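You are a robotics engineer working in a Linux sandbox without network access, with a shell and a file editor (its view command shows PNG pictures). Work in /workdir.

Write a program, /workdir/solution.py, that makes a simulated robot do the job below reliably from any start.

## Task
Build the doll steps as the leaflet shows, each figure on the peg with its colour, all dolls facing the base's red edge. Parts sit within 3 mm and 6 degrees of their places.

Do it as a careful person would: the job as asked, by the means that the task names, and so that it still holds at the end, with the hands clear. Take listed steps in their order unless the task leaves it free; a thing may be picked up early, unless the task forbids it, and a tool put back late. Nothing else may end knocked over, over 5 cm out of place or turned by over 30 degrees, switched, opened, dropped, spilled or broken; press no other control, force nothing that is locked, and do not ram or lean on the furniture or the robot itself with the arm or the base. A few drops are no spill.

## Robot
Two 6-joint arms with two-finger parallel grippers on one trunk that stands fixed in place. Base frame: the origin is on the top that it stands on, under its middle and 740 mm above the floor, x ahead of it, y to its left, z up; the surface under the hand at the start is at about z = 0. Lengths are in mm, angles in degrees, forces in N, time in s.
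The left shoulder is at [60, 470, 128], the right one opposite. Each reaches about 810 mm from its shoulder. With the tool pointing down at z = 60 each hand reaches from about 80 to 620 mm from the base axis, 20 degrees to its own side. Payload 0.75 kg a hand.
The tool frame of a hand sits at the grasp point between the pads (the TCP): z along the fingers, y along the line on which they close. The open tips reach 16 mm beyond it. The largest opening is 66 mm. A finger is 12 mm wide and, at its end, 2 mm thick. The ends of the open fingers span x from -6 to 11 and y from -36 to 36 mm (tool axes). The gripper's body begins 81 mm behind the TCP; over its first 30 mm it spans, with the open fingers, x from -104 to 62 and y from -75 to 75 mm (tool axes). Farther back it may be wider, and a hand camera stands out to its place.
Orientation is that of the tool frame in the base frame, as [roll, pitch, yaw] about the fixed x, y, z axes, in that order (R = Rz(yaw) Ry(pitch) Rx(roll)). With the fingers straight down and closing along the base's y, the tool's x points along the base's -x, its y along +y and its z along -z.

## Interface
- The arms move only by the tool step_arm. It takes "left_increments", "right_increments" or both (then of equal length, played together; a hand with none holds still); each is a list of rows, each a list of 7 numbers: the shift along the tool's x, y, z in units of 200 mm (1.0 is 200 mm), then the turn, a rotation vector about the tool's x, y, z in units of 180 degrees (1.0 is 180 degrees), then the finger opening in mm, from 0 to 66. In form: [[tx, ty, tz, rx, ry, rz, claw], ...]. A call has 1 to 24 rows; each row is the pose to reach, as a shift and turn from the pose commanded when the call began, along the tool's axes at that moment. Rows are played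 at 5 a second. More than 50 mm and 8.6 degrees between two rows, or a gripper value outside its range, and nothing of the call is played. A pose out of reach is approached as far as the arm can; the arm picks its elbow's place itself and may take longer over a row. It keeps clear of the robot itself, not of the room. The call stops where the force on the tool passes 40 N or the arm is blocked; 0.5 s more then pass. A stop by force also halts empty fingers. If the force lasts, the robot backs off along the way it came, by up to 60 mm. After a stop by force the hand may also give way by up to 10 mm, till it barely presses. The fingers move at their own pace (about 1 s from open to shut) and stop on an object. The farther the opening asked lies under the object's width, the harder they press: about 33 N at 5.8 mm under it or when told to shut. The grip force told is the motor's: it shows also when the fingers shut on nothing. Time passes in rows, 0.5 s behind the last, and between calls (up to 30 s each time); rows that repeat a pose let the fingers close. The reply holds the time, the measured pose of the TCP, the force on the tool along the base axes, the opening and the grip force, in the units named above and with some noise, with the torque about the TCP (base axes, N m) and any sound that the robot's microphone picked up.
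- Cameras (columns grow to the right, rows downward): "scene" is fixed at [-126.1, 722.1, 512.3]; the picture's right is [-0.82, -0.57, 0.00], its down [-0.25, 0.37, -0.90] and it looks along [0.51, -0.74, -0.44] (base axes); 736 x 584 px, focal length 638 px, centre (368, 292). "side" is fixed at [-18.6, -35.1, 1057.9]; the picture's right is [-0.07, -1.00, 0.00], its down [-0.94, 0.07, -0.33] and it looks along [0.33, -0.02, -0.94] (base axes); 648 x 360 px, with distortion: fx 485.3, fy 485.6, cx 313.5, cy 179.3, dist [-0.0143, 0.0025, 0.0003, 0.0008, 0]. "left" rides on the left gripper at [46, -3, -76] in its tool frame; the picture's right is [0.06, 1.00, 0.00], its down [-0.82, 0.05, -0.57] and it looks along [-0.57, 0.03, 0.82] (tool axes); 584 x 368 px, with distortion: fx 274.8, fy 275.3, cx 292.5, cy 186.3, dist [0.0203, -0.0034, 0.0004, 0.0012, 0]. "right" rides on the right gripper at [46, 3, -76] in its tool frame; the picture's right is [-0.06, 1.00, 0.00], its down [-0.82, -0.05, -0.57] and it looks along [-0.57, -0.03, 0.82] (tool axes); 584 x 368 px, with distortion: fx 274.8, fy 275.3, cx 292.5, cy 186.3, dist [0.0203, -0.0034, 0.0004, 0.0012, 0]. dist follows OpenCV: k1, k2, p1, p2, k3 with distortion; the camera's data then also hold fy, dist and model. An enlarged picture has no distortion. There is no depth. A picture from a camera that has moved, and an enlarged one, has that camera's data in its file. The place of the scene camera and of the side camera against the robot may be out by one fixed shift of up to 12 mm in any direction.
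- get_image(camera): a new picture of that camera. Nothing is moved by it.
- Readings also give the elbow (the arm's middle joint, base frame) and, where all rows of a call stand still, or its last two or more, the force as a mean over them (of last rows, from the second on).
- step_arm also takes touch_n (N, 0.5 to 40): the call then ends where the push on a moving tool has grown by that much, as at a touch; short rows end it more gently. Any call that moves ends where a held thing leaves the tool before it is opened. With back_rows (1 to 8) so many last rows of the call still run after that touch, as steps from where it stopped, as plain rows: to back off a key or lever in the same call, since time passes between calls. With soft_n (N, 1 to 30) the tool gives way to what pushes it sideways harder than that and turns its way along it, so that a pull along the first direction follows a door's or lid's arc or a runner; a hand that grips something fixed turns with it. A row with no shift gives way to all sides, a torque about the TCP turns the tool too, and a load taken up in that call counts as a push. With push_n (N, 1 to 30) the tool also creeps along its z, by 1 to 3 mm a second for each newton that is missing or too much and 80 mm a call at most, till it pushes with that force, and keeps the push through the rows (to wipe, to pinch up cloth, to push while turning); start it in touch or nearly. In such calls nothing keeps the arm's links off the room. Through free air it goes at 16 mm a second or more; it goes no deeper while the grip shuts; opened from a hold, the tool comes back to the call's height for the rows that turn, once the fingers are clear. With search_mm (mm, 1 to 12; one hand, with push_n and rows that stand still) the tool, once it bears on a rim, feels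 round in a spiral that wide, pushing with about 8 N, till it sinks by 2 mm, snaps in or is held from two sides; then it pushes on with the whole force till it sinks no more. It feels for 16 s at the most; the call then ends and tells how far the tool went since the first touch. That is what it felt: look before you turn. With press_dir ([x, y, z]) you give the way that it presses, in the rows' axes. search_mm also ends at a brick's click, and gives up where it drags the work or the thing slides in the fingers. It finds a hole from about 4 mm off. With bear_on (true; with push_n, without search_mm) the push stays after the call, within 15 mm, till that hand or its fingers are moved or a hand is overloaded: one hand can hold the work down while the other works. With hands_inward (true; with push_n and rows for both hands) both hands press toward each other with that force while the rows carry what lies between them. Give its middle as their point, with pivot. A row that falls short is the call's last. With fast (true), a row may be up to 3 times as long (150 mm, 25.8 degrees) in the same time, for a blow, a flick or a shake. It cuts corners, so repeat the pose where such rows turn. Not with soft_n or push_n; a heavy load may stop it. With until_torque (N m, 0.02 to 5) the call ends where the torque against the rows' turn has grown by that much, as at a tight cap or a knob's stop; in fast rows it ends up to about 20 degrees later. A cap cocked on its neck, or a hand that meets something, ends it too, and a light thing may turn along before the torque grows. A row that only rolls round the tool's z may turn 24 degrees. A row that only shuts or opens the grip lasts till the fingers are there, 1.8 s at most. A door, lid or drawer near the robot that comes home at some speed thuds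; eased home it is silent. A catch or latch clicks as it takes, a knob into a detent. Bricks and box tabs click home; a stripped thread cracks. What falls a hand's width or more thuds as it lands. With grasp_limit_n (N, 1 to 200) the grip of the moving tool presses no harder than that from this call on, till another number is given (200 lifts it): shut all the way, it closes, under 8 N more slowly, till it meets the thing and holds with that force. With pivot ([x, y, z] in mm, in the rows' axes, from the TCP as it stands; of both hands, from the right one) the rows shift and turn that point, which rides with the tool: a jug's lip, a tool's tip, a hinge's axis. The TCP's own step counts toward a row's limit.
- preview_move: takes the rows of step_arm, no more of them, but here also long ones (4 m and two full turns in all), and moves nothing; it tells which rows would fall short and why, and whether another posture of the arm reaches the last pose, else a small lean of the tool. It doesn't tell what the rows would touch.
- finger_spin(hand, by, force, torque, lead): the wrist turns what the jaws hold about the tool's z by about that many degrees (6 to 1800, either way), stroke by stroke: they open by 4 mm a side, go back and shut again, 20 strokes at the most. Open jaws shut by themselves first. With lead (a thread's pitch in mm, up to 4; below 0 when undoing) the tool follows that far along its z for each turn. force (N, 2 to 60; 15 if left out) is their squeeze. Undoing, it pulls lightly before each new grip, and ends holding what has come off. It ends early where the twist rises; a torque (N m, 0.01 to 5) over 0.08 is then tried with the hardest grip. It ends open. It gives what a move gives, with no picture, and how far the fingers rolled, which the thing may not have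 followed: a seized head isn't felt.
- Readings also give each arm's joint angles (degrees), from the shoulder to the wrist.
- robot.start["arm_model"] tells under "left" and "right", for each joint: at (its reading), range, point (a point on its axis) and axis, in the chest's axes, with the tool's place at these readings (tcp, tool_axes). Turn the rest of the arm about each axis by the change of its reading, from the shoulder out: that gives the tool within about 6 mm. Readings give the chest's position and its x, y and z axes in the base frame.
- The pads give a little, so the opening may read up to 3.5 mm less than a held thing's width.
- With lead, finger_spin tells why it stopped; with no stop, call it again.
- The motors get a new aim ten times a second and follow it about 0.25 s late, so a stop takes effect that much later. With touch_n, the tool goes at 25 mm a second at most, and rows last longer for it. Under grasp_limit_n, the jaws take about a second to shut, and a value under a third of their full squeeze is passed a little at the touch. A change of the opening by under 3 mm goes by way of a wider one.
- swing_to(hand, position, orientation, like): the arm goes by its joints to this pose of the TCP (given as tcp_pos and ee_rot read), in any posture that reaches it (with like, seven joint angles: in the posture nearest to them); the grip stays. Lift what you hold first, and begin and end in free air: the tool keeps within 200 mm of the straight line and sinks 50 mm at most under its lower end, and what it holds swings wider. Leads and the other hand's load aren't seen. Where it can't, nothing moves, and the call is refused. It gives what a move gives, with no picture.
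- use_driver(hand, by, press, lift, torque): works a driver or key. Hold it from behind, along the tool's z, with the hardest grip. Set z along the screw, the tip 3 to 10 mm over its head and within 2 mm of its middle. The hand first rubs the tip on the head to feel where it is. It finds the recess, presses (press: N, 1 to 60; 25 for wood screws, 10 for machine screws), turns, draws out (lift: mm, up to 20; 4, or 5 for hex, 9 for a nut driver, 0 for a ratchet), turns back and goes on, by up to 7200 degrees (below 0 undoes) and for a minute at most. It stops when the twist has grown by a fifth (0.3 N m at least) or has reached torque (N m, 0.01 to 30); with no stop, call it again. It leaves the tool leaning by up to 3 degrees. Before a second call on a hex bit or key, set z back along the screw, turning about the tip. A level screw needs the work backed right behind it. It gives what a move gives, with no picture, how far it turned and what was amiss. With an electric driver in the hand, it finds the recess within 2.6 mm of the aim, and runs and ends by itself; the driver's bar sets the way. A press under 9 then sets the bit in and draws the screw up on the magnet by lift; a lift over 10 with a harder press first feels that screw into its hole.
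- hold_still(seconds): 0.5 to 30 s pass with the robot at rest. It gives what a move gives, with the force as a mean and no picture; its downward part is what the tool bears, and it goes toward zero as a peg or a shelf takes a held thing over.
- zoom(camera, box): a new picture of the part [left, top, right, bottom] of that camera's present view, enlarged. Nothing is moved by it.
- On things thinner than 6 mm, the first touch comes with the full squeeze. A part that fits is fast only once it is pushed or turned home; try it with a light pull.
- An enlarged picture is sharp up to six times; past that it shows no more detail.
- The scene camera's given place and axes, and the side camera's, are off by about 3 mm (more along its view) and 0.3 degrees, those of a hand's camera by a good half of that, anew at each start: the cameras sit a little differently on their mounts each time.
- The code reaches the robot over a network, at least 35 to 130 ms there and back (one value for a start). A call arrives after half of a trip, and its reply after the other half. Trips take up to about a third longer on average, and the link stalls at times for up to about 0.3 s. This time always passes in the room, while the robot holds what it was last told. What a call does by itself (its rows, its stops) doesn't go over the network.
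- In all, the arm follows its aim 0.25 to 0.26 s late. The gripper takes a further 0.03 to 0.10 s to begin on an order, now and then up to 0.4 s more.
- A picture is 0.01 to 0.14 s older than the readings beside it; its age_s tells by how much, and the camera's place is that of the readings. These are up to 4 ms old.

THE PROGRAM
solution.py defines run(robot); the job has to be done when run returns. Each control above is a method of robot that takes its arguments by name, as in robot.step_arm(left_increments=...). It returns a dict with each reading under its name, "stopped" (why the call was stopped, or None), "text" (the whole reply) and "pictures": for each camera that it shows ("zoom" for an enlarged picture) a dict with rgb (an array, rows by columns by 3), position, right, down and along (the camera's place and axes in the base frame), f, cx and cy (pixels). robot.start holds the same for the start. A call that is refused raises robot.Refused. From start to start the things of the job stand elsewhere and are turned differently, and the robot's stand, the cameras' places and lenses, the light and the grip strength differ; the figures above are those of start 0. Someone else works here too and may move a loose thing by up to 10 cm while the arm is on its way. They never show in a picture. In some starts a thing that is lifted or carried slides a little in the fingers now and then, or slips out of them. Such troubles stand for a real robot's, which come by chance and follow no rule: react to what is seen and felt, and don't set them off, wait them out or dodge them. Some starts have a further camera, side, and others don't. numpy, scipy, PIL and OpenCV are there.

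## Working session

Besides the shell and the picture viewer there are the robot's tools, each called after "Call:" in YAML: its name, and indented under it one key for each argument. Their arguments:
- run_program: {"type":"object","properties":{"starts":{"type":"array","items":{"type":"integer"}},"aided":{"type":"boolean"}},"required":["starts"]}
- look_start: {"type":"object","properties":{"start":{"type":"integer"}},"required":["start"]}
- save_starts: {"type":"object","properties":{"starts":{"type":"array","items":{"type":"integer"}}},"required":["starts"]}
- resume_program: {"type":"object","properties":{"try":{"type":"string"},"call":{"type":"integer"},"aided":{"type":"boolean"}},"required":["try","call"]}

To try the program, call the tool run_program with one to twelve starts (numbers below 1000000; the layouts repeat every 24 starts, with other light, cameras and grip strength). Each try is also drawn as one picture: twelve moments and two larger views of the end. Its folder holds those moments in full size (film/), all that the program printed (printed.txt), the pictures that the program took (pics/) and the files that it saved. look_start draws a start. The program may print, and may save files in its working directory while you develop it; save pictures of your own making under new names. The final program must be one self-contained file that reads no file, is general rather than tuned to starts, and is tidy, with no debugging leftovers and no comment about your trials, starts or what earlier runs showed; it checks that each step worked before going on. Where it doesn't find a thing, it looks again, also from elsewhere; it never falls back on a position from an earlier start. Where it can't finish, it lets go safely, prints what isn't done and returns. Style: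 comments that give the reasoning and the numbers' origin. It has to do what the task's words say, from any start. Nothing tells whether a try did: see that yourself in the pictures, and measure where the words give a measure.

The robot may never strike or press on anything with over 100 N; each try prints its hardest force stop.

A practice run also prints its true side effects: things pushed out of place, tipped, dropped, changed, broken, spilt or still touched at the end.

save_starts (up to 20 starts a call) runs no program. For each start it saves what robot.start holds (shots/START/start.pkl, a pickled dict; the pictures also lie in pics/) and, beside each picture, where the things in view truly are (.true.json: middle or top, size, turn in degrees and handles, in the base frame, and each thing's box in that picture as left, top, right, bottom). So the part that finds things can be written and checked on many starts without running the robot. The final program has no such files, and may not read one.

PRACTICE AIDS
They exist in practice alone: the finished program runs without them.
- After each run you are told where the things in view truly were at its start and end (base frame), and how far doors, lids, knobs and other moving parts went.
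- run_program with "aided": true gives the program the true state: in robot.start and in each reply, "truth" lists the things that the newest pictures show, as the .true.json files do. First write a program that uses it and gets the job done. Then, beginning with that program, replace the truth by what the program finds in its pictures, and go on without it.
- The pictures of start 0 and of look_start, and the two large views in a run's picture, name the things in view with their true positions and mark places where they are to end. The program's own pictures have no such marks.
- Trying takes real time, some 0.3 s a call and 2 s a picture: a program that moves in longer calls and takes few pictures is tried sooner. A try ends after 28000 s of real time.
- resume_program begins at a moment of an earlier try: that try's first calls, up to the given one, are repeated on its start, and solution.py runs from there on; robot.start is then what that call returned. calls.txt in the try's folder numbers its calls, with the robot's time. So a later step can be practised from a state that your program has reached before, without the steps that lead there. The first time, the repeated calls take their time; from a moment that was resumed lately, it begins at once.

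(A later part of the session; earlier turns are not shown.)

```bash
cd /workdir; cat src/k_plan.py; cat tools/ly4.py tools/truths2.py
```

```text
from j_search import *


def figure_grasps(figure):
    """The ways to hold a figure as it now lies. Widths are those that the shut fingers read."""
    if figure.upright:
        # A doll is taken by its head, the pot by its belly; at 25 degrees the camera sees the face.
        for turn, tilt in product(range(-180, 180, 15), (25, 33, 17, 42, 8, -12, -25)):
            # Tilted back and gripping with the fingertips, the hand gets nearest to its own foot.
            cost, tips = abs(tilt - 25) / 10, shift(-6, 0, -6) if tilt < 0 else np.eye(4)
            if figure.kind == "doll":
                yield Grasp(cost + abs(turn) / 60, down((0, 0, HEAD_Z), 90 + turn, tilt) @ tips, 19, 37)
            else:
                yield Grasp(cost, down((0, 0, 23), 90, tilt) @ tips, 32, 48, turn * DEG)
        return
    # From above, with the fingertips. Fingers that point to its foot can stand it up.
    # A doll is taken by the waist, or by the hem where something else is close to that.
    holds = [(0, 31, 21), (4, 10, 29)] if figure.kind == "doll" else [(0, 19, 32)]
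    spin = np.arctan2(-figure.T[2, 0], figure.T[2, 1]) + np.pi
    for (cost, height, width), aside, tilt, roll, short, extra in product(
            holds, (0, -15, 15, -30, 30), (52, 44, 62, 90, 115, 130), (0, np.pi), (6, 9, 12), (20, 13)):
        cost += abs(aside) / 10 + abs(tilt - 52) / 20 + roll / 3 + short / 6 - extra / 10
        yield Grasp(cost, down((0, 0, height), 90, tilt) @ flat(0, 0, -short, roll), width, width + extra,
                    spin + aside * DEG)


@cache
def working_grasps(kind):
    """The ways to hold a side, a tread or the arch for its joint: from above, over its centre of mass."""
    if kind == "tread":
        # Rolled a little, the palm keeps off the arch in the next rack. Off its rack, the grip is shallower.
        return [Grasp(abs(x) / 25 + heading / 180 + abs(tilt - 20) / 10 + abs(roll) / 10 + (z - 11) / 3,
                      down((x, 0, z + 0.4 * abs(roll)), heading, tilt) @ pose(rot_x(roll * DEG)), 51, OPEN)
                for x, z, heading, tilt, roll in product((0, -25, 25), (11, 18.7), (0, 180), (20, 28, 12, 38),
                                                         (0, -5, 5, -7, 7))]
    points, across, width = ([(0, 15, 55), (0, 30, 85)], 90, 8) if kind == "side" else ([(0, 0, 94)], 0, 7)
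    return [Grasp(k + flip / 180 + abs(tilt - 22) / 10, down(point, across + flip, tilt), width, width + 17)
            for (k, point), flip, tilt in product(enumerate(points), (0, 180), (22, 30, 12, 40))]


@cache
def passing_grasps(kind):
    """The ways to pick up such a part when it has fallen over, and to hold it for the other hand."""
    x, y, z = np.eye(3)
    # Each is a point, the way of the fingers, the line on which they close, and the width there.
    if kind == "tread":
        holds = [((at, 0, 4 - 7 * k), k * z, y, 51) for at, k in product((-65, 65), (-1, 1))]
    elif kind == "side":
        holds = [((0, 15, 20), z, x, 8), ((0, 55, 40), -y, x, 8)]
        for k in (-1, 1):
            holds += [((12.5 * k, 54, 84), -k * x, y, 53), ((12.5 * k, -40, 17.5), -k * x, z, 34)]
    else:
        holds = []
        for a, k in product(np.array([90, 55, 125, 25, 155]) * DEG, (-1, 1)):
            point, out = arch_line(a), unit(64 * np.cos(a) * x + SIDE_X * np.sin(a) * z)
            holds += [(point + 12 * k * y, -k * y, out, 17), (point, k * out, y, 7)]
    return [Grasp(3 + abs(tilt) / 20 + short, pose(np.c_[np.cross(line, way), line, way] @ rot_y(tilt * DEG), point)
                  @ flat(0, 0, -short, roll), width, min(width + 18, OPEN))
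            for (point, way, line, width), tilt, roll, short in product(holds, (0, -20, 20), (0, np.pi), (0, 1.5, 3))]


def hands_apart(one, other):
    """The room between two hands that hold the same part with these grasps."""
    a, b = hand_balls(one.opening), hand_balls(other.opening)
    return np.min(cdist(apply(one.T, a[:, :3]), apply(other.T, b[:, :3])) - a[:, 3:] - b[:, 3])


class Planner(Search):
    """Choosing a grasp and the place to go with it."""

    # Half the base's diagonal, 158 mm, fits between the racks only round this point of the tray.
    HUB = shift(0, -15, TRAY_TOP)

    def site(self):
        """Where the steps are built. Turned by 30 degrees, their front looks at the right shoulder, and
        the left arm lays the treads along their length. Both arms reach best on the robot's middle line."""
        x, y, z = (self.tray.T @ self.HUB)[:3, 3]
        return self.base.T if self.base.seated else flat(x, y - np.clip(y, -12, 12), z, -30 * DEG)

    def base_path(self):
        """The base's way to its site in steps of 12 mm or 5 degrees: to the hub, round, and on."""
        hub, site = (self.tray.T @ self.HUB)[:3, 3], self.site()
        yaw = yaw_of(self.base.T)
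        turn = wrap(yaw_of(site) - yaw)
        stops = [np.r_[self.base.T[:2, 3], hub[2], yaw], np.r_[site[:3, 3], yaw + turn]]
        if abs(turn) > 12 * DEG:
            stops[1:1] = [np.r_[hub, yaw], np.r_[hub, yaw + turn]]
        path = stops[:1]
        for a, b in zip(stops, stops[1:]):
            path += list(np.linspace(a, b, int(np.linalg.norm((b - a) / [12, 12, 12, 5 * DEG]) + 1.8))[1:])
        return [flat(*p) for p in path]

    def in_the_way(self, points, spare=0):
        """Whether figures at these points would be swept by the base, or not stand in front of the steps."""
        points = np.c_[points[:, :2], np.full(len(points), TRAY_TOP + 10)]
        swept = np.min([self.base.shape.distance(apply(inv(T), points)) for T in self.base_path()], 0)
        return (swept < 45 + spare) | (apply(inv(self.site()), points)[:, 1] > -135 - spare)

    def spots(self, figure):
        """Up to twelve free and level places for a figure, the best first, each with its cost."""
        xy = np.array(list(product(range(130, 541, 15), range(-520, 0, 15))), float)
        ring = 22 * np.array([(np.cos(a), np.sin(a)) for a in np.arange(16) * np.pi / 8])
        heights = Ground([self.room, self.tray]).under(xy[:, None] + np.vstack([ring, ring / 2, [0, 0]]))
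        z = np.where(heights[:, 0] > TRAY_TOP / 2, TRAY_TOP, 0)
        column = np.stack([np.c_[xy, z + height, np.full(len(z), 30)] for height in (15, 50)], 1)
        free = self.room_for(column, (self.room, self.tray, figure)).min(1) + 30
        # At 330 mm from its shoulder, the right hand can come from nearly all sides.
        cost = abs(np.linalg.norm(xy - self.right.shoulder[:2], axis=1) - 330) / 70 + (70 - free) / 12
        good = (abs(heights - z[:, None]).max(1) < 1.5) & (free > 34) & ~self.in_the_way(xy, 15)
        chosen = []
        for i in np.flatnonzero(good)[np.argsort(cost[good])]:
            if len(chosen) < 12 and all(np.linalg.norm(xy[i] - p[:2]) > 50 for _, p in chosen):
                chosen.append((cost[i], np.r_[xy[i], z[i]]))
        return chosen

    def fits(self, arm, part, T, width, ignore=()):
        """The hand's clearance when it brings the part to, or takes it from, the tool pose T."""
        return self.reach(arm, [T, T @ shift(0, 0, -22), T @ BACK, shift(0, 0, LIFT + 3) @ T], width, [part, *ignore])

    def stopovers(self, part):
        """Where a figure can be put down on the way to its peg, as groups of poses, the best group first.

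        It stands where the right hand can take it from the front, as it has to for the peg; or it stands; or,
        if it can't be stood up from where it lies, it lies where the right hand can do that; or it lies elsewhere.
        """
        handy, upright, turnable, lying = groups = [], [], [], []
        grasp = next(figure_grasps(part))
        front = down((0, 0, HEAD_Z if part.kind == "doll" else 23), 90, 25)
        for (cost, p), turn in product(self.spots(part), range(-180, 180, 30)):
            away, cost = np.arctan2(*(p - self.right.shoulder)[1::-1]), cost + abs(turn) / 90
            T = flat(*p, away + (turn - 90) * DEG)
            ready = self.fits(self.right, part, T @ front, 50) > (8 if part.kind == "doll" else 2)
            (handy if ready else upright).append((cost, T))
            if not part.upright:
                R = rot_z(away + np.pi + turn * DEG - np.arctan2(part.T[1, 2], part.T[0, 2])) @ part.T[:3, :3]
                lowest = np.min((part.shape.points - part.shape.centre) @ R[2])
                T = pose(R, p - [0, 0, lowest] - R @ part.shape.centre)
                # It may roll a little when let go, so the grasp has to work at other headings too.
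                ready = all(self.fits(self.right, part, shift(*p) @ flat(0, 0, 0, roll * DEG) @ shift(*-p) @ T
                                      @ flat(0, 0, 0, grasp.spin) @ grasp.T @ shift(0, 0, -3), grasp.opening) > 0.3
                            for roll in (-12, 12))
                # Chance has a say, so that a figure is not laid on the same place for ever.
                (turnable if ready else lying).append((cost + (2 - ready) * self.rng.uniform(), T))
        return [[T for _, T in sorted(group, key=lambda c: c[0])] for group in groups]

    def can_seat(self, arm, part, grasp, seat):
        """A part goes in with the hand over its middle, and a doll with its face toward the camera."""
        hold = grasp.T
        if hold[2, 2] > -np.cos(44 * DEG) or abs(hold[0, 3]) > 40:
            return False
        if part.figure and (arm is not self.right or abs(hold[1, 1]) > np.sin(50 * DEG) or hold[0, 1] > 0):
            return False
        return self.fits(arm, part, seat @ hold, grasp.width + 12) > 0.5

    def seaters(self, arm, part, seat):
        return [g for g in sorted(working_grasps(part.kind), key=lambda g: g.cost) if self.can_seat(arm, part, g, seat)]

    def options(self, part, ignore=()):
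        """The grasps that an arm can reach now, the best first."""
        found = []
        grasps = figure_grasps(part) if part.figure else working_grasps(part.kind) + passing_grasps(part.kind)
        for grasp, arm in product(grasps, self.arms):
            T = part.T @ flat(0, 0, 0, grasp.spin) @ grasp.T
            room = self.fits(arm, part, T, grasp.opening, ignore) if T[2, 2] < -0.5 else -1
            if room > 0.3:
                usual = self.left if part.kind in ("tread", "arch") else self.right
                found.append((grasp.cost + max(6 - room, 0) / 3 + 2 * (arm is not usual), arm, grasp))
        return [(arm, grasp) for _, arm, grasp in sorted(found, key=lambda o: o[0])]

    def plans(self, part, seat, ignore=()):
        """Each arm and grasp with which the part can go on: straight to the seat if possible, else
        a figure to a stopover and a large part to the other hand."""
        options = self.options(part, ignore)
        if seat is not None:
            yield from ((arm, grasp) for arm, grasp in options if self.can_seat(arm, part, grasp, seat))
        if not part.figure:
            seaters = {arm: self.seaters(self.other(arm), part, seat)[:20] for arm in self.arms}
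            yield from sorted(options, key=lambda o: not any(hands_apart(o[1], g) > 12 for g in seaters[o[0]]))
            return
        for group in self.stopovers(part) if options else ():
            for arm, grasp in options[:60]:
                spin = flat(0, 0, 0, grasp.spin)
                if any(self.fits(arm, part, (T if T[2, 2] > 0.99 else T @ spin) @ grasp.T, grasp.width + 12) > 1.5
                       for T in group):
                    yield arm, grasp

    def takeovers(self, giver, seat):
        """Grasps with which the other hand can take over what the giver holds: first those for the
        joint, then those that leave room for the giver to take it back for the joint."""
        part, hold = giver.held, giver.grasp
        yield from [g for g in self.seaters(self.other(giver), part, seat) if hands_apart(hold, g) > 12][:6]
        back = self.seaters(giver, part, seat)[:6]
        rooms = [(min(hands_apart(hold, g), max(hands_apart(g, b) for b in back), 25) - g.cost
                  - np.linalg.norm(g.T[:3, 3] - part.shape.skin[0].mean(0)) / 20, g)
                 for g in passing_grasps(part.kind) if back and hands_apart(hold, g) > 12]
        yield from [g for _, g in sorted(rooms, key=lambda r: -r[0])[:8]]

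    def meeting(self, giver, grasp):
        """A tool pose for the giver, in free air, at which the other hand reaches the grasp; or None."""
        part, taker, found = giver.held, self.other(giver), []
        for turn in Rotation.random(2500, self.rng).as_matrix():
            T = pose(turn, self.rng.uniform((200, -100, 150), (400, 100, 300)) - turn @ part.shape.centre)
            q = []
            for arm, hold in ((giver, giver.grasp.T), (taker, grasp.T)):
                q += [arm.solve(T @ hold @ back, spare=8) for back in (np.eye(4), BACK) if all(p is not None for p in q)]
            if any(p is None for p in q) or max(np.max(abs(q[k] - q[k + 1])) for k in (0, 2)) > 35 * DEG:
                continue
            ours, theirs = self.balls(giver, q[0], OPEN), taker.balls(q[3], OPEN)
            links = np.min(cdist(ours[:, :3], theirs[-13:, :3]) - ours[:, 3:] - theirs[-13:, 3])
            if min(links, self.room_for(np.vstack([ours, theirs]), [part]).min()) > 30:
                # Little swinging of the part, and a taker that looks down, as it was calibrated.
                found.append((np.linalg.norm(q[0] - giver.q) + 2 * (T @ grasp.T)[2, 2], T @ giver.grasp.T))
        return min(found, key=lambda f: f[0])[1] if found else None

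    def base_stroke(self):
        """The arm, the grasp on a groove's outer wall, and the poses of the longest drag along the path."""
        path, best = self.base_path(), (1, None)
        for arm, x, y, heading, tilt in product(self.arms[::-1], (-122.5, 122.5), (0, -30, 30, -60, 60), (-90, 90), (25, 10)):
            T, steps = down((x, y, BASE_TOP + 9), heading, tilt), 0
            while steps < len(path) and self.reach(
                    arm, [path[max(steps - 1, 0)] @ T, path[steps] @ T, path[steps] @ T @ BACK], 15, [self.base]) > 2:
                steps += 1
            if steps > best[0]:
                best = (steps, (arm, Grasp(0, T, 11, 15), path[:steps]))
            if steps == len(path):
                break
        if best[1] is None:
            raise NoWay("no hand reaches the base")
        return best[1]
from dry2 import *
for n,name in ((7,'pot'),(17,'red doll'),(20,'red doll'),(1,'pot')):
    j=Dry(Rb(n));j.n=n;j.overview=lambda *a:[];j.take_stock();p=[f for f in j.figures.values() if f.name==name][0];a=j.right
    print(n,name,p.T[:3,3],p.T[:3,2]);res=[]
    for g in figure_grasps(p):
        T=p.T@flat(0,0,0,g.spin)@g.T
        if T[2,2]>-.5: continue
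        P=[T,T@shift(0,0,-22),T@BACK,shift(0,0,38)@T];Q=[a.solve(x,3) for x in P]
        if any(q is None for q in Q): continue
        balls=np.array([a.balls(q,g.opening) for q in Q]);room=np.min(j.room_for(balls,[p])-3*(balls[...,3]>3),1)
        lee=np.array([a.leeway(q,g.opening) for q in Q]);res.append((min(room.min(),lee.min()),room,lee,Q[0]/DEG))
    for r in sorted(res,key=lambda r:-r[0])[:4]: print('  %.1f'%r[0],*r[1:])
import json,glob,sys,pickle
def load(s):
    T={}
    for f in glob.glob(f'shots/{s}/pics/*.true.json'):
        for t in json.load(open(f))['things']:
            T[(t['name'],tuple(t['centre']))]=t
    return T
if __name__=='__main__':
  for s in (sys.argv[1:] or range(24)):
    T=load(s)
    st=pickle.load(open(f'shots/{s}/start.pkl','rb'))
    print('---',s,'side' in st['pictures'],st['pictures']['scene']['position'].round(), st['left_tcp_pos'],st['right_tcp_pos'])
    o=[]
    for k in sorted(T):
        t=T[k]; n=t['name'].replace(' doll','').replace(' tread','T').replace('grooved ','').replace('stepped ','').replace('toy water ','')
        if n in('redT','yellowT'): continue
        o.append('%s(%d,%d,%d|%d%s)'%(n,*t['centre'],t['yaw'],' L%d'%t['tilt'] if t['tilt'] else ''))
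    print('  ',' '.join(o))
```

```bash
cd /workdir; cat src/l_job.py src/i_hands.py
```

```text
from k_plan import *


class Job(Planner):
    """The leaflet's steps, each checked, and what to do when one fails."""

    def __init__(self, robot):
        super().__init__(robot)
        self.robot, self.pending = robot, set()
        # For each part in the leaflet's order: what carries it, and its place on that.
        self.places = {side: (self.base, shift(x, 0, GROOVE_FLOOR)) for side, x in zip(self.sides, (-SIDE_X, SIDE_X))}
        for tread, y, top in zip(self.treads, STEP_YS, STEP_TOPS):
            self.places[tread] = (self.base, shift(0, y, top))
        self.places[self.arch] = (self.treads[-1], shift(0, ARCH_Y, TREAD_TOP))
        for tread in self.treads[::-1]:
            for paint, x in reversed(TREADS[tread.name][1].items()):
                self.places[self.figures[paint]] = (tread, shift(x, PEG_Y, TREAD_TOP))

    def seat(self, part):
        carrier, place = self.places[part]
        # A tread goes by the pegs of the two sides, which have some play in their grooves.
        return (between(*(s.T for s in self.sides), 0.5) if part.kind == "tread" else carrier.T) @ place

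    def check(self, part):
        """Notes and tells whether the part, as last measured, is home: to 3 mm and 3.5 degrees."""
        off = inv(self.seat(part)) @ part.T
        marks = JOINTS[part.kind].marks
        turned = part.kind != "pot" and abs(yaw_of(off)) + max(part.yaw_doubt - 2 * DEG, 0) > 3.5 * DEG
        TRACE("check", part.name, six(off) / spread(1, 1), part.yaw_doubt / DEG)
        part.seated = np.linalg.norm(apply(off, marks) - marks, axis=1).max() < 3 and off[2, 2] > 0.997 and not turned
        if part.seated:
            part.put(part.T, self.places[part][0])
        return part.seated

    def mount(self, arm, seat, carrier):
        """Puts the held part into a joint, lets go, and measures where it has come to rest."""
        part = arm.held
        self.insert(arm, seat)
        self.release(arm, carrier)
        part.put(seat() @ flat(0, 0, 0, yaw_of(inv(seat()) @ part.T) * part.figure), carrier)
        self.confirm([self.eyes.snap(a) for a in self.arms], part, part.doubt(part.T, 2, 0 if part.figure else 2))
        if part.kind == "doll":
            part.yaw_doubt += 2 * DEG
            self.read_face(arm, part)

    def put_aside(self, arm):
        """Takes the held part to its rack or a stopover, as the hand really holds it, or else back."""
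        part = arm.held
        rack = None if part.figure else self.tray.T @ shift(*RACKS[part.name])
        for T in [*(sum(self.stopovers(part), []) if part.figure else [rack]), part.taken_from]:
            if T is part.taken_from or self.fits(arm, part, T @ arm.grasp.T, arm.grasp.opening) > 0.3:
                try:
                    TRACE("aside", part.name, T[:3, 3], yaw_of(T) / DEG, T[2, 2])
                    # The sides' and the arch's racks are as tight as their joints.
                    if T is rack and part.kind != "tread":
                        return self.mount(arm, lambda: self.tray.T @ shift(*RACKS[part.name]), self.tray)
                    return self.set_down(arm, T)
                except NoWay:
                    if arm.held is None:
                        raise
        raise NoWay(f"there is no place to put the {part.name} down")

    def hand_over(self, giver):
        """Passes a large part to the other hand in mid-air, which is how a fallen one is righted."""
        part, taker = giver.held, self.other(giver)
        for grasp in self.takeovers(giver, self.seat(part)):
            T = self.meeting(giver, grasp)
            TRACE("meeting", part.name, giver.name, six(grasp.T) / spread(1, 1), None if T is None else six(T) / spread(1, 1))
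            if T is not None:
                with suppress(NoWay):
                    self.make_room(giver, T)
                    self.travel(giver, T)
                    self.pick(taker, part, grasp)
                    self.release(giver, taker.hand)
                if taker.held:
                    return taker
        raise NoWay(f"the {part.name} can't be handed over")

    def take(self, part, seat):
        """Picks the part up by the best plan that the arm can travel to; tells which arm has it."""
        near = [f for f in self.figures.values() if f is not part and f in self.things and not f.seated
                and part.shape.distance(apply(inv(part.T), [f.middle]))[0] < 85]
        # If figures hem the part in, they are moved first; if they are stuck too, they may be brushed.
        for ignore in ((), near):
            failed = []
            for arm, grasp in self.plans(part, seat, ignore):
                # Six grasps are tried at the most, and none that is much like one that failed.
                T = part.T @ flat(0, 0, 0, grasp.spin) @ grasp.T
                if any(max(gap(T, other)) < 10 for other in failed):
                    continue
                part.spin(grasp.spin)
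                TRACE("take", part.name, arm.name, six(grasp.T) / spread(1, 1), grasp.cost)
                try:
                    part.taken_from = part.T
                    self.pick(arm, part, grasp, LIFT)
                    self.lift(arm)
                    return arm
                except NoWay as why:
                    TRACE("noway", why)
                    if arm.held:
                        return arm
                    part.spin(-grasp.spin)
                    failed.append(T)
                if len(failed) == 6:
                    break
            for figure in sorted(near, key=lambda f: np.linalg.norm(f.middle - part.middle)):
                if not ignore and figure not in self.pending and self.options(part, [figure]):
                    self.persist(figure, self.move_aside)
                    return None
        raise NoWay(f"no hand reaches the {part.name}")

    def examine(self, part):
        """Before a figure is taken, its pose has to be known well enough to choose the grasp."""
        if part.figure and not part.upright:
            self.seek(part)
        if part.figure and (part.yaw_doubt > 12 * DEG or not part.upright):
            self.inspect(part)

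    def move_aside(self, figure):
        self.examine(figure)
        arm = self.take(figure, None)
        if arm:
            self.put_aside(arm)
        return arm is not None

    def clear(self, figure):
        """Tells whether the figure is out of the way; if not, it is carried toward the right arm."""
        if not self.in_the_way(figure.middle[None])[0]:
            return True
        self.move_aside(figure)
        return False

    def clear_figures(self):
        """The nearest first, as they may bar the way to the others; then those that could not be had."""
        figures = sorted(self.figures.values(), key=lambda f: np.linalg.norm(f.middle - self.right.shoulder))
        for figure in [f for f in figures if not self.persist(f, self.clear)]:
            if figure in self.things and self.options(figure):
                self.persist(figure, self.clear)

    def set_base(self, base):
        """One stroke of sliding the base over the felt, if it is not at its site yet."""
        def level():
            return flat(*base.T[:2, 3], TRAY_TOP, yaw_of(base.T))

        self.inspect(base)
        TRACE("base", base.T[:3, 3], yaw_of(base.T) / DEG)
        base.seated = np.all(np.less(gap(base.T, self.site()), (10, 6)))
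        if base.seated:
            return True
        arm, grasp, path = self.base_stroke()
        TRACE("stroke", arm.name, len(path), len(self.base_path()), six(grasp.T) / spread(1, 1))
        self.pick(arm, base, grasp)
        for k in range(1, len(path), 4):
            self.line(arm, *(T @ inv(base.local) for T in path[k:k + 4]), step=20)
            self.confirm([self.eyes.snap(arm)], base)
        # The wrist and the pads give under the felt's drag, so the hand aims past the end by what is missing.
        goal = path[-1] @ inv(base.local)
        for _ in range(2):
            goal = path[-1] @ inv(level()) @ goal
            TRACE("short", gap(level(), path[-1]))
            if np.all(np.less(gap(level(), path[-1]), (5, 2.5))) or self.reach(arm, [goal], 15, [base]) < 0:
                break
            self.line(arm, goal, step=10)
            self.confirm([self.eyes.snap(arm)], base)
        self.release(arm, self.tray)
        base.put(level(), self.tray)
        return False

    def assemble(self, part):
        """One carry of a part toward its place, if it is not there yet."""
        self.examine(part)
        if self.check(part):
            return True
        arm = self.take(part, self.seat(part))
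        if arm is None:
            return False
        if part.kind == "pot":
            part.spin(np.arctan2(*-inv(part.local)[:2, 1][::-1]))
        for _ in range(3):
            if not part.figure and not self.can_seat(arm, part, arm.grasp, self.seat(part)):
                arm = self.hand_over(arm)
        if part.yaw_doubt < 4 * DEG and self.can_seat(arm, part, arm.grasp, self.seat(part)):
            self.mount(arm, lambda: self.seat(part), self.places[part][0])
            return self.check(part)
        self.put_aside(arm)
        return False

    def let_go(self, arm):
        """Frees a hand after a mishap. What it still holds is put aside, or else lowered where it is."""
        part = arm.held
        if part and abs(arm.width - arm.held_width) < 5 and part is not self.base:
            with suppress(NoWay):
                self.line(arm, shift(0, 0, 20) @ arm.hand.T, step=6)
            try:
                return self.put_aside(arm)
            except Trouble as trouble:
                print(f"While putting it aside: {trouble}.")
        if arm.held:
            self.things.remove(part)
            R = rot_z(yaw_of(part.T)) if part.upright else part.T[:3, :3]
            rest = pose(R, self.ground().rest(part.shape, R[None], part.middle[None, :2])[0])
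            self.things.append(part)
            if abs(arm.width - arm.held_width) < 5 and rest[2, 3] < part.T[2, 3]:
                with suppress(Trouble):
                    self.line(arm, rest @ arm.grasp.T, step=5)
            part.put(rest, self.tray)
            arm.held = None
        arm.play([arm.aim], max(arm.grip, arm.width + 12))
        if self.room_for(arm.balls(arm.q, arm.width)).min() < 25:
            with suppress(NoWay):
                self.line(arm, arm.hand.T @ shift(0, 0, -20), arm.hand.T @ BACK, step=10)

    def recover(self, part):
        """Looks for a part after a mishap, first where it should be."""
        if part in self.things:
            with suppress(Trouble):
                return self.inspect(part)
        self.seek(part)
        self.inspect(part)

    def persist(self, part, step):
        """Repeats step(part) till it reports success, with a fresh look after each mishap."""
        self.pending.add(part)
        astray, mishaps, blocked, done = part not in self.things, 0, 0, False
        for _ in range(14):
            try:
                if astray:
                    self.recover(part)
                astray, done = False, step(part)
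            except Trouble as trouble:
                print(f"Trying again, as {trouble}.")
                TRACE("TROUBLE", part.name, trouble)
                reply = self.robot.hold_still(seconds=1)
                for arm in sorted(self.arms, key=lambda a: a.held is not None):
                    arm.take(reply)
                    with suppress(Trouble):
                        self.let_go(arm)
                # What was twice out of reach or out of sight will be so a third time.
                blocked += isinstance(trouble, NoWay) or part not in self.things
                astray, mishaps = True, mishaps + 1
            if done or mishaps == 6 or blocked == 2:
                break
        self.pending.remove(part)
        return done

    def review(self, part):
        self.inspect(part)
        return self.check(part) or self.assemble(part)

    def build(self):
        for arm in self.arms:
            arm.sync()
        self.take_stock()
        self.clear_figures()
        if not self.persist(self.base, self.set_base):
            return
        for part in self.places:
            # With the sides out of their rack, the figures that stood behind them can be reached.
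            if part is self.treads[0]:
                self.clear_figures()
            # Figures stand each for itself; all else carries what follows.
            if not self.persist(part, self.assemble) and part.kind in ("side", "tread"):
                return
        # A later move may have brushed a figure, so each is looked at once more.
        for figure in self.figures.values():
            self.persist(figure, self.review)


def run(robot):
    job = Job(robot)
    TRACE("job", job)
    try:
        job.build()
    except Trouble as trouble:
        print(f"Giving up, as {trouble}.")
    for arm in job.arms:
        with suppress(Trouble):
            if arm.held:
                job.let_go(arm)
            job.park(arm)
    missing = [part.name for part in job.places if not part.seated]
    print("Not in place: " + ", ".join(missing) + "." if missing else "The doll steps are built.")
from g_bench import *

# A part goes depth mm down into its joint, once its marks are within across mm of their places.
# A side has half a millimetre of play each way and no taper. It enters with its front end dipped and
# 1.5 mm short of the groove's end, and slides up to that as it is levelled.
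# The other hand's camera sees that best when it looks along watch (degrees from the part's x).
Joint = namedtuple("Joint", "depth marks across watch")
JOINTS = {"side": Joint(BASE_TOP - GROOVE_FLOOR, np.array([(0, -81, 0), (0, 81, 0)]), 0.5, None),
          "tread": Joint(12, np.array([(-SIDE_X, PEG_Y, 0), (SIDE_X, PEG_Y, 0)]), 0.7, 90),
          "arch": Joint(7, np.array([(-SIDE_X, 0, -7), (SIDE_X, 0, -7)]), 0.7, 90),
          "doll": Joint(8, np.zeros((1, 3)), 0.6, 0), "pot": Joint(8, np.zeros((1, 3)), 0.6, 0)}
# The hand comes in from, and goes back by, so many mm along its fingers.
BACK = shift(0, 0, -55)
# A part is lifted so many mm straight up, which clears the racks, the pegs and the tray's rim.
LIFT = 35.0


class Part(Body):
    """A piece of the kit. kind is base, side, tread, arch, doll or pot."""

    def __init__(self, name, kind, shape):
        super().__init__(name, shape, np.eye(4))
        self.kind, self.seated, self.figure = kind, False, kind in ("doll", "pot")
        self.yaw_doubt, self.taken_from = np.pi * (kind == "doll"), None
        # The share of its edge points that a picture has to bear out; black hair hides some.
        self.share = 0.45 if self.figure else 0.6

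    @property
    def upright(self):
        return self.T[2, 2] > np.cos(20 * DEG)

    @property
    def middle(self):
        return apply(self.T, self.shape.centre)

    def corners(self, margin=0.0):
        return apply(self.T, list(product(*zip(self.shape.lo - margin, self.shape.hi + margin))))

    def spin(self, angle):
        self.local = self.local @ flat(0, 0, 0, angle)


class Hands(Bench):
    """Looking at, taking and setting down single parts."""

    def usual_doubt(self, part):
        if part.parent in (a.hand for a in self.arms):
            if part.kind == "base":
                return part.doubt(shift(*part.parent.T[:3, 3]), (2, 2, 1), (0.5, 0.5, 4))
            return part.doubt(part.parent.T, (1.5, 0.7, 1.5), (1.5, 2, 1))
        if part.seated and not part.figure:
            # The joints have half a millimetre of play, in which the upright parts can lean.
            return part.doubt(part.T, (0.3, 0.3, 0.2), (0.6 * (part.kind == "arch"), 0.6 * (part.kind == "side"), 0.1))
        if not part.upright:
            return part.level_doubt(2.5, 4, 1.5, 3)
        return part.level_doubt(2.5, 0) if part.figure else part.level_doubt(1.5, 0.7)

    def measure(self, views, doubts=None):
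        """Fits the large parts in view, and those that have a doubt given (None for the usual one)."""
        parts = [b for b in self.things if isinstance(b, Part) and not b.figure]
        free = {b: self.usual_doubt(b) for b in parts if any(in_sight(v, b) for v in views)}
        free.update({b: self.usual_doubt(b) if d is None else d for b, d in (doubts or {}).items()})
        result = self.eyes.locate(views, free, [self.tray, *free], self.things)
        TRACE("fit", views, result)
        return result

    def retrace(self, views, part):
        """A held part may have slid along the pads, mostly down, and turned round the line on which they close."""
        hand, start = part.parent.T, part.local
        tries = [(3, start)]
        for drop in (0, -8, 10, 20, 30):
            part.local = shift(*drop * hand[2, :3] * [-1, 0, -1]) @ start
            for mm, degrees in (((5, 1, 5), (4, 12, 3)), (1, 2)):
                result = fit(views, {part: part.doubt(hand, mm, degrees)}, [part], self.things)
            tries.append((result.seen[part] * (result.support[part] - 0.35), part.local))
        part.local = max(tries, key=lambda t: t[0])[1]

    def confirm(self, views, part, doubt=None):
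        """Measures the part, which has to be about where it is thought to be."""
        held = any(part is a.held for a in self.arms)
        result = self.measure(views, {part: doubt})
        if not result.shows(part, part.share):
            if held and part.kind != "base":
                self.retrace(views, part)
            else:
                self.measure(views, {part: 3 * self.usual_doubt(part)})
            result = self.measure(views, {part: None})
        # A held part may show only edge-on; while the fingers have not shut, it is still between them.
        if not held and not result.shows(part, part.share):
            raise Trouble(f"the {part.name} is not where it was")
        return result

    def read_face(self, arm, doll):
        """Measures a doll and its heading in an enlarged picture."""
        view = self.eyes.snap(arm, doll.corners(6))
        self.confirm([view], doll)
        if doll.kind == "doll":
            turn, doubt = facing(doll, view, [b for b in self.things if b is not doll])
            # A look at the back of the head does not replace a good one at the face that agrees with it.
            if doubt <= doll.yaw_doubt or abs(turn) > 2 * doubt + doll.yaw_doubt:
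                doll.spin(turn)
                doll.yaw_doubt = doubt

    def pick(self, arm, part, grasp, rise=0.0):
        """Grips the part, with a look from above it and another from between the fingers.

        The way down, and up again by rise mm, is first put to the robot's guard, lest the hand be caught below.
        """
        cameras = [a for a in self.arms if a is arm or a.held is part]
        arm.sync()
        self.make_room(arm, part.T @ grasp.T)
        self.travel(arm, part.T @ grasp.T @ BACK, grasp.opening)
        self.confirm([self.eyes.snap(a) for a in cameras], part)
        T = part.T @ grasp.T
        arm.rows([q - arm.lag(q) for q in self.course(arm, [shift(0, 0, -2) @ T, shift(0, 0, rise) @ T], 12)])
        self.line(arm, T @ shift(0, 0, -22), step=10, within=2.0)
        self.line(arm, part.T @ grasp.T, step=8)
        # Someone may have moved the part while the hand came down.
        self.confirm([self.eyes.snap(a) for a in cameras], part)
        self.settle(arm, part.T @ grasp.T, np.zeros((1, 3)), 1.2, 1.5)
        TRACE("at grasp", six(inv(part.T @ grasp.T) @ arm.hand.T) / spread(1, 1))
        arm.play([arm.aim], 0)
        arm.play([arm.aim])
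        TRACE("width", arm.width)
        if not -4.5 < arm.width - grasp.width < 4.5:
            raise Trouble(f"the fingers missed the {part.name}")
        # Shutting centres the part between the pads.
        aside = apply(inv(arm.hand.T) @ part.T, grasp.T[:3, 3])[1]
        part.put(shift(*-aside * arm.hand.T[:3, 1]) @ part.T, arm.hand)
        arm.held, arm.held_width, part.seated = part, arm.width, False

    def lift(self, arm):
        part = arm.held
        self.line(arm, shift(0, 0, 14) @ arm.hand.T, shift(0, 0, LIFT) @ arm.hand.T, step=6)
        self.confirm([self.eyes.snap(arm)], part, part.doubt(arm.hand.T, (2, 1, 2), (3, 3, 1)))
        if part.kind == "doll":
            part.yaw_doubt += 2 * DEG
            self.read_face(arm, part)

    def release(self, arm, parent):
        """Opens by 6 mm a side, which keeps the fingers off the neighbours, and backs off."""
        part, arm.held = arm.held, None
        part.put(part.T, parent)
        arm.play([arm.aim], arm.held_width + 12)
        self.line(arm, arm.hand.T @ shift(0, 0, -20), arm.hand.T @ BACK, step=10)

    def set_down(self, arm, T):
        """Stands or lays the held part on open ground at the pose T."""
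        part = arm.held
        self.make_room(arm, T @ inv(part.local))
        self.travel(arm, shift(0, 0, 30) @ T @ inv(part.local))
        self.confirm([self.eyes.snap(arm)], part)
        self.line(arm, shift(0, 0, 7) @ T @ inv(part.local), step=8, within=2.0)
        # The soft joints take up the last millimetre, so the part is down before it is let go.
        self.line(arm, shift(0, 0, -1) @ T @ inv(part.local), step=2.5)
        self.release(arm, self.tray)
        part.put(shift(*(part.T - T)[:2, 3]) @ T, self.tray)
        self.confirm([self.eyes.snap(arm)], part)

    def insert(self, arm, seat):
        """Lowers the held part into its joint, with both cameras on it. seat() is where it belongs."""
        part, watcher = arm.held, self.other(arm)
        depth, marks, across, watch = JOINTS[part.kind]

        dipped = part.kind == "side"
        entry = shift(0, 1.5, 2) @ pose(rot_x(1.4 * DEG)) if dipped else np.eye(4)

        def hand(height, offset=entry):
            return shift(0, 0, height) @ seat() @ offset @ inv(part.local)

        def miss(offset):
            """How far the marks are beside, and each of them above, their places."""
            off = apply(part.T, marks) - apply(seat() @ offset, marks)
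            return np.linalg.norm(off[:, :2], axis=1).max(), off[:, 2]

        def sight():
            points = np.vstack([apply(seat(), marks), apply(part.T, marks)])
            points = np.vstack([points + np.array(d) for d in product((-22, 22), (-22, 22), (-5, 25))])
            result = self.confirm([self.eyes.snap(arm), self.eyes.snap(watcher, points)], part)
            TRACE("err", part.name, six(inv(seat()) @ part.T) / spread(1, 1))
            if not result.shows(part, 0.35):
                raise Trouble(f"the {part.name} does not show as it should")
            if result.found < 0.45:
                raise Trouble(f"the place for the {part.name} has changed")

        # A tread comes down a little in front of its place, clear of the next step's riser.
        self.make_room(arm, hand(0))
        self.travel(arm, shift(*seat()[:3, 1] * (-8 if part.kind == "tread" else 0)) @ hand(depth + 25))
        rims = np.vstack([apply(seat(), marks) + [0, 0, depth + z] for z in (0, 10)])
        try:
            self.face(watcher, rims, (170, 210, 260, 320), (20, 35, 50, 62), ignore=[part],
                      prefer=None if watch is None else lambda h: abs(wrap(h - yaw_of(seat()) - watch * DEG)))
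        except NoWay:
            print(f"The {part.name} goes in with one camera on it.")
        sight()
        for _ in range(4):
            if self.reach(arm, [hand(depth)], arm.width, [part]) < -2:
                raise NoWay(f"the {part.name} sits too crooked in the fingers")
            self.line(arm, hand(depth + 14), hand(depth + 8), step=6)
            for _ in range(3):
                sight()
                before = arm.q
                self.settle(arm, hand(depth), apply(part.local, marks), across, 1.5, hover=6.5)
                if arm.q is before:
                    break
            beside, above = miss(entry)
            if beside < 3:
                # The shoulder alone takes the part past the rim; from there the joint guides it.
                lever = np.linalg.norm((arm.hand.T[:3, 3] - arm.shoulder)[:2])
                drop = (above.max() - depth + 3) / lever
                arm.follow([arm.q + np.eye(6)[1] * drop * share for share in (0.25, 0.5, 0.7, 0.85, 1)])
                TRACE("entered", six(inv(seat()) @ part.T) / spread(1, 1), arm.force)
                self.line(arm, *[hand(depth - 3, shift(0, -1.5, 0))] * dipped, hand(-1, np.eye(4)), step=2.5)
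                sight()
                beside, above = miss(np.eye(4))
                if beside < 4 and above.max() < 0.5 * depth:
                    return
                TRACE("BLOCKED")
                self.line(arm, shift(0, 0, 12) @ arm.hand.T, step=5)
            else:
                TRACE("ADRIFT", beside)
                arm.sync()
        raise Trouble(f"the {part.name} does not go in")
```

```bash
cd /workdir; python3 tools/truths2.py 17 20 7 1; cat runs/018_start17/printed.txt | cut -c1-300 | head -30; cat tools/dry2.py
```

```text
--- 17 True [-284.  668.  473.] [323.3, 140.8, 256.2] [312.5, -166.1, 287.7]
   black(354,-299,53|-140) blue(360,-443,12|-171 L98) green(161,-190,30|116) greenT(399,336,35|-90) base(335,40,28|-90) orange(321,-413,30|136) pink(480,-322,48|-106) purple(472,-253,48|38) red(156,-439,51|106) side(428,-144,78|-90) side(429,-199,78|-90) pot(201,-15,48|136) white(162,47,30|137) yellow(513,54,48|10)
--- 20 True [-280. 1138.  596.] [285.4, 40.1, 273.2] [338.0, -288.9, 234.6]
   black(155,-364,35|-84) blue(374,-307,48|26) green(289,-360,48|98) greenT(398,286,35|-89) base(270,-6,28|168) orange(451,-130,48|59) pink(385,-434,48|126) purple(143,-286,30|-128) red(137,-424,50|-28) side(430,-249,78|-89) side(430,-194,78|-89) pot(222,-374,48|41) white(510,-100,48|-99) yellow(149,-240,12|-80 L99)
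--- 7 True [143. 859. 372.] [330.8, 121.5, 232.0] [309.6, -169.0, 233.4]
   black(533,-290,35|-161) blue(356,-459,30|40) green(127,-139,30|171) greenT(395,293,35|-90) base(329,-2,28|-90) orange(160,-198,30|-44) pink(131,-316,30|-32) purple(467,-57,48|-171) red(263,-504,11|153 L98) side(421,-242,78|-90) side(421,-187,78|-90) pot(203,-451,30|-125) white(203,68,48|-68) yellow(389,-382,48|134)
--- 1 True [-928. 1022.  874.] [342.9, 81.5, 232.0] [307.2, -172.7, 294.1]
   black(305,-212,53|-144) blue(339,-310,48|48) green(251,-526,30|-127) greenT(392,282,35|-88) base(335,-14,28|-88) orange(146,-168,12|97 L98) pink(344,-383,48|-107) purple(147,-289,30|-14) red(486,-133,53|145) side(432,-197,78|-88) side(433,-252,78|-88) pot(214,-467,30|15) white(210,-72,48|-55) yellow(458,79,48|-3)
Trying again, as the red doll is not where it was.
Trying again, as the right arm stopped in row 11 (right hand): the held thing left the tool; the commanded pose is now the measured one.
The doll steps are built.
cpu 178 s, real 1896 s
"whole job on a kinematic stand-in with perfect sight: dry2.py starts..."
import os;os.environ["OMP_NUM_THREADS"]="1"
from util import *
from fakerobot import Kin
import c_arm,l_job,j_search,i_hands,g_bench,k_plan
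from l_job import *
c_arm.LAG[:]=0
LOG=[]
for m in(l_job,j_search,i_hands,g_bench,k_plan): m.TRACE=lambda *a:LOG.append(a)
class Rb(Kin):
    class Refused(Exception): pass
    def hold_still(s,seconds): return s.r
class R:
    found=1
    def shows(s,*a): return True
class Dry(Job):
    def take_stock(s):
        n=s.n;tray,B=true_bodies(n);s.tray.local=tray.T;s.things=[s.tray];rng=np.random.default_rng(n)
        S=sorted([B['side1'],B['side2']],key=lambda b:-b.T[1,3]);B['first side'],B['second side']=S;B['pot']=B['toy water pot'];G=Ground([s.room,s.tray])
        for p in [s.base,*s.racked,*s.figures.values()]:
            b=B[p.name];p.put(b.T,s.tray);t=getattr(b,'truth',None)
            if t and t['tilt']:
                Rm=rot_z(rng.uniform(0,6.3))@rot_x(t['tilt']*DEG);p.put(pose(Rm,G.rest(p.shape,Rm[None],np.array([t['centre'][:2]]))[0]),s.tray)
            s.things.append(p)
        s.things.append(Body('leaflet',leaflet_shape(),shift(-200,212,0)@pose(rot_x(-33*DEG)),s.tray));s.overview(False)
    def measure(s,*a): return R()
    def retrace(s,*a): pass
    def read_face(s,arm,d): d.yaw_doubt=1.5*DEG*(d.kind=='doll')
    def find(s,parts,*a): s.things+=parts
    def pick(s,a,p,g,*k): s.robot.want=g.width;Job.pick(s,a,p,g,*k)
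if __name__=='__main__':
  for n in map(int,sys.argv[1:]):
    LOG.clear();rb=Rb(n);t=time.time();j=Dry(rb);j.n=n;j.build()
    for a in j.arms: j.park(a)
    o=[]
    for a in LOG:
        if a[0]=='take': o.append(a[1][:3]+('L' if a[2]=='left' else '')+'%.1f'%a[4])
        if a[0]=='aside': o.append('>(%d,%d%s)'%(*a[2][:2],'' if a[4]>.9 else ' lying'))
        if a[0]=='detour': o.append('~%d'%a[2])
        if a[0]=='stroke': o.append('B%s%d/%d'%(a[1][0],a[2],a[3]))
        if a[0] in('TROUBLE','noway'): o.append('!'+str(a[-1]))
    print(n,'%.0fs'%(time.time()-t),'rows',rb.rows,'missing',[p.name for p in j.places if not p.seated],' '.join(o).replace(' >','>'),flush=True)
```

```bash
cd /workdir; grep -n "red doll" runs/018_start17/trace.txt | cut -c1-220 | head -40; python3 tools/ly4.py 2>&1 | tail -30
```

```text
39: 137 found red doll [ 156.8  -433.47   50.5 ] 0.00 1.41 0.89
476: 919 TROUBLE red doll the red doll is not where it was
485: 936 found red doll [ 216.16 -431.43   11.19] 98.00 0.95 0.36
489: 940 facing red doll 19.84 28.56 0.00
494: 948 found red doll [ 215.53 -428.79   11.19] 98.00 1.23 0.54
498: 953 facing red doll 25.04 30.27 0.00
499: 953 check red doll [ 191.7  -523.5  -130.66   78.02   97.7   104.45] 30.27
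500: 955 take red doll right [ -0.   -10.6   36.63 -89.35  89.35  53.68] 2.00
513: 972 facing red doll 174.98 31.30 0.00
514: 972 aside red doll [ 340. -295.   18.] -117.99 1.00
524:1003 facing red doll -7.59 12.34 0.12
525:1003 check red doll [ 256.86 -321.68 -128.8     0.07    0.33  -94.4 ] 12.34
526:1004 take red doll right [   0.      0.     50.   -108.54  108.54   32.15] 0.80
538:1019 facing red doll -6.85 9.37 0.69
542:1038 err red doll [ 1.67 -1.25 29.94 -0.33 -0.02  0.2 ]
545:1043 err red doll [ 0.19 -0.16 17.36 -0.29 -0.02  0.1 ]
554:1053 err red doll [ 0.56 -0.8  14.6   0.5   0.08 -0.3 ]
559:1061 err red doll [-0.02  0.23  0.35 -0.32  0.11 -0.04]
563:1071 facing red doll -1.83 5.84 0.55
564:1071 check red doll [ 0.23 -0.12  0.14 -0.   -0.    0.45] 1.50
978:1881 facing red doll -0.12 6.24 0.55
979:1881 check red doll [ 0.24 -0.1   0.14  0.   -0.    0.58] 1.50
7 pot [ 203. -451.    0.] [0. 0. 1.]
  -1.3 [-1.28 12.63 37.   31.12] [ 0.28  8.99 22.26  2.8 ] [ 25.78  -7.35 146.31 -13.29  63.81 -20.93]
  -2.7 [ 0.17  5.67 28.31 30.61] [-2.73  6.33 20.39 -2.35] [ 37.46   3.2  144.23 -22.35  71.18 162.18]
  -2.9 [-2.89 14.28 37.   30.94] [ 3.41 12.11 25.29  5.07] [ -8.83  -6.72 145.61  11.93  64.32  18.77]
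  -3.4 [-3.39 12.35 37.   30.73] [ 9.48 18.07 31.11  9.48] [ 20.14  -5.63 144.37  -9.1   65.22 -14.29]
17 red doll [ 156. -439.   17.] [0. 0. 1.]
  -19.0 [-1.01  9.44 37.   19.06] [-18.98  -2.96  29.52  13.52] [ 17.28 -32.91 151.87   0.28  73.04   1.17]
  -20.6 [21.89 34.56 37.   35.87] [-20.64  -3.53  27.27  12.42] [ 16.99 -20.13 146.82   0.43  78.3    0.81]
  -21.4 [21.91 34.38 37.   31.63] [-21.36  -5.65  25.85  10.51] [ 24.16 -20.39 147.04  -2.95  78.21  -5.6 ]
  -21.4 [21.93 34.25 37.   30.12] [-21.39  -5.65  25.41   9.21] [  9.82 -20.57 147.18   3.8   78.16   7.23]
20 red doll [ 137. -424.   16.] [0. 0. 1.]
  -24.4 [-11.27   1.17  24.41  12.98] [-24.44  -8.99  28.32  -2.96] [ 25.99 -35.97 153.75   1.94  74.09   8.27]
  -24.4 [-12.21   0.74  30.71  14.04] [-24.44  -8.99  28.32   1.52] [ 31.26 -35.72 153.62  -0.16  74.1   -0.68]
  -24.5 [10.7  23.82 37.   25.56] [-24.47  -8.31  23.34   1.89] [ 31.44 -22.41 148.84  -0.24  78.57  -0.46]
  -25.2 [-10.94   1.33  23.21  11.74] [-25.15  -8.99  28.32  -3.76] [ 36.52 -36.06 153.8   -2.25  74.08  -9.64]
1 pot [ 214. -467.    0.] [0. 0. 1.]
  3.2 [ 3.23  8.99 33.26 29.19] [ 5.44 14.17 27.79  7.3 ] [ 25.01  -1.98 144.92 -19.93  66.4  157.84]
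  2.8 [ 4.21 14.16 37.   32.37] [ 2.82 11.35 24.55  7.67] [ 22.52  -7.52 146.49 -16.87  62.38 -26.79]
  1.2 [ 1.23 20.05 32.3  32.64] [ 1.56 10.02 23.16  6.85] [-21.04  -7.91 146.92  17.51  62.06  27.83]
  1.2 [ 1.2   7.78 28.06 29.69] [ 8.35 17.39 32.11  8.35] [ 28.27   4.97 141.57 -21.7   72.16 162.27]
```

```bash
cd /workdir; ls runs/018_start17 runs/018_start17/film | head -50; ls shots/17/pics shots/20/pics
```

```text
runs/018_start17:
calls.txt
film
film.png
fits
keep.pkl
pics
plays.pkl
printed.txt
solution.py
trace.txt

runs/018_start17/film:
00_0s.png
01_37s.png
02_97s.png
03_140s.png
04_205s.png
05_291s.png
06_361s.png
07_496s.png
08_689s.png
09_855s.png
10_1003s.png
11_1153s.png
shots/17/pics:
000_left.json
000_left.png
000_left.true.json
000_right.json
000_right.png
000_right.true.json
000_scene.json
000_scene.png
000_scene.true.json
000_side.json
000_side.png
000_side.true.json

shots/20/pics:
000_left.json
000_left.png
000_left.true.json
000_right.json
000_right.png
000_right.true.json
000_scene.json
000_scene.png
000_scene.true.json
000_side.json
000_side.png
000_side.true.json
```

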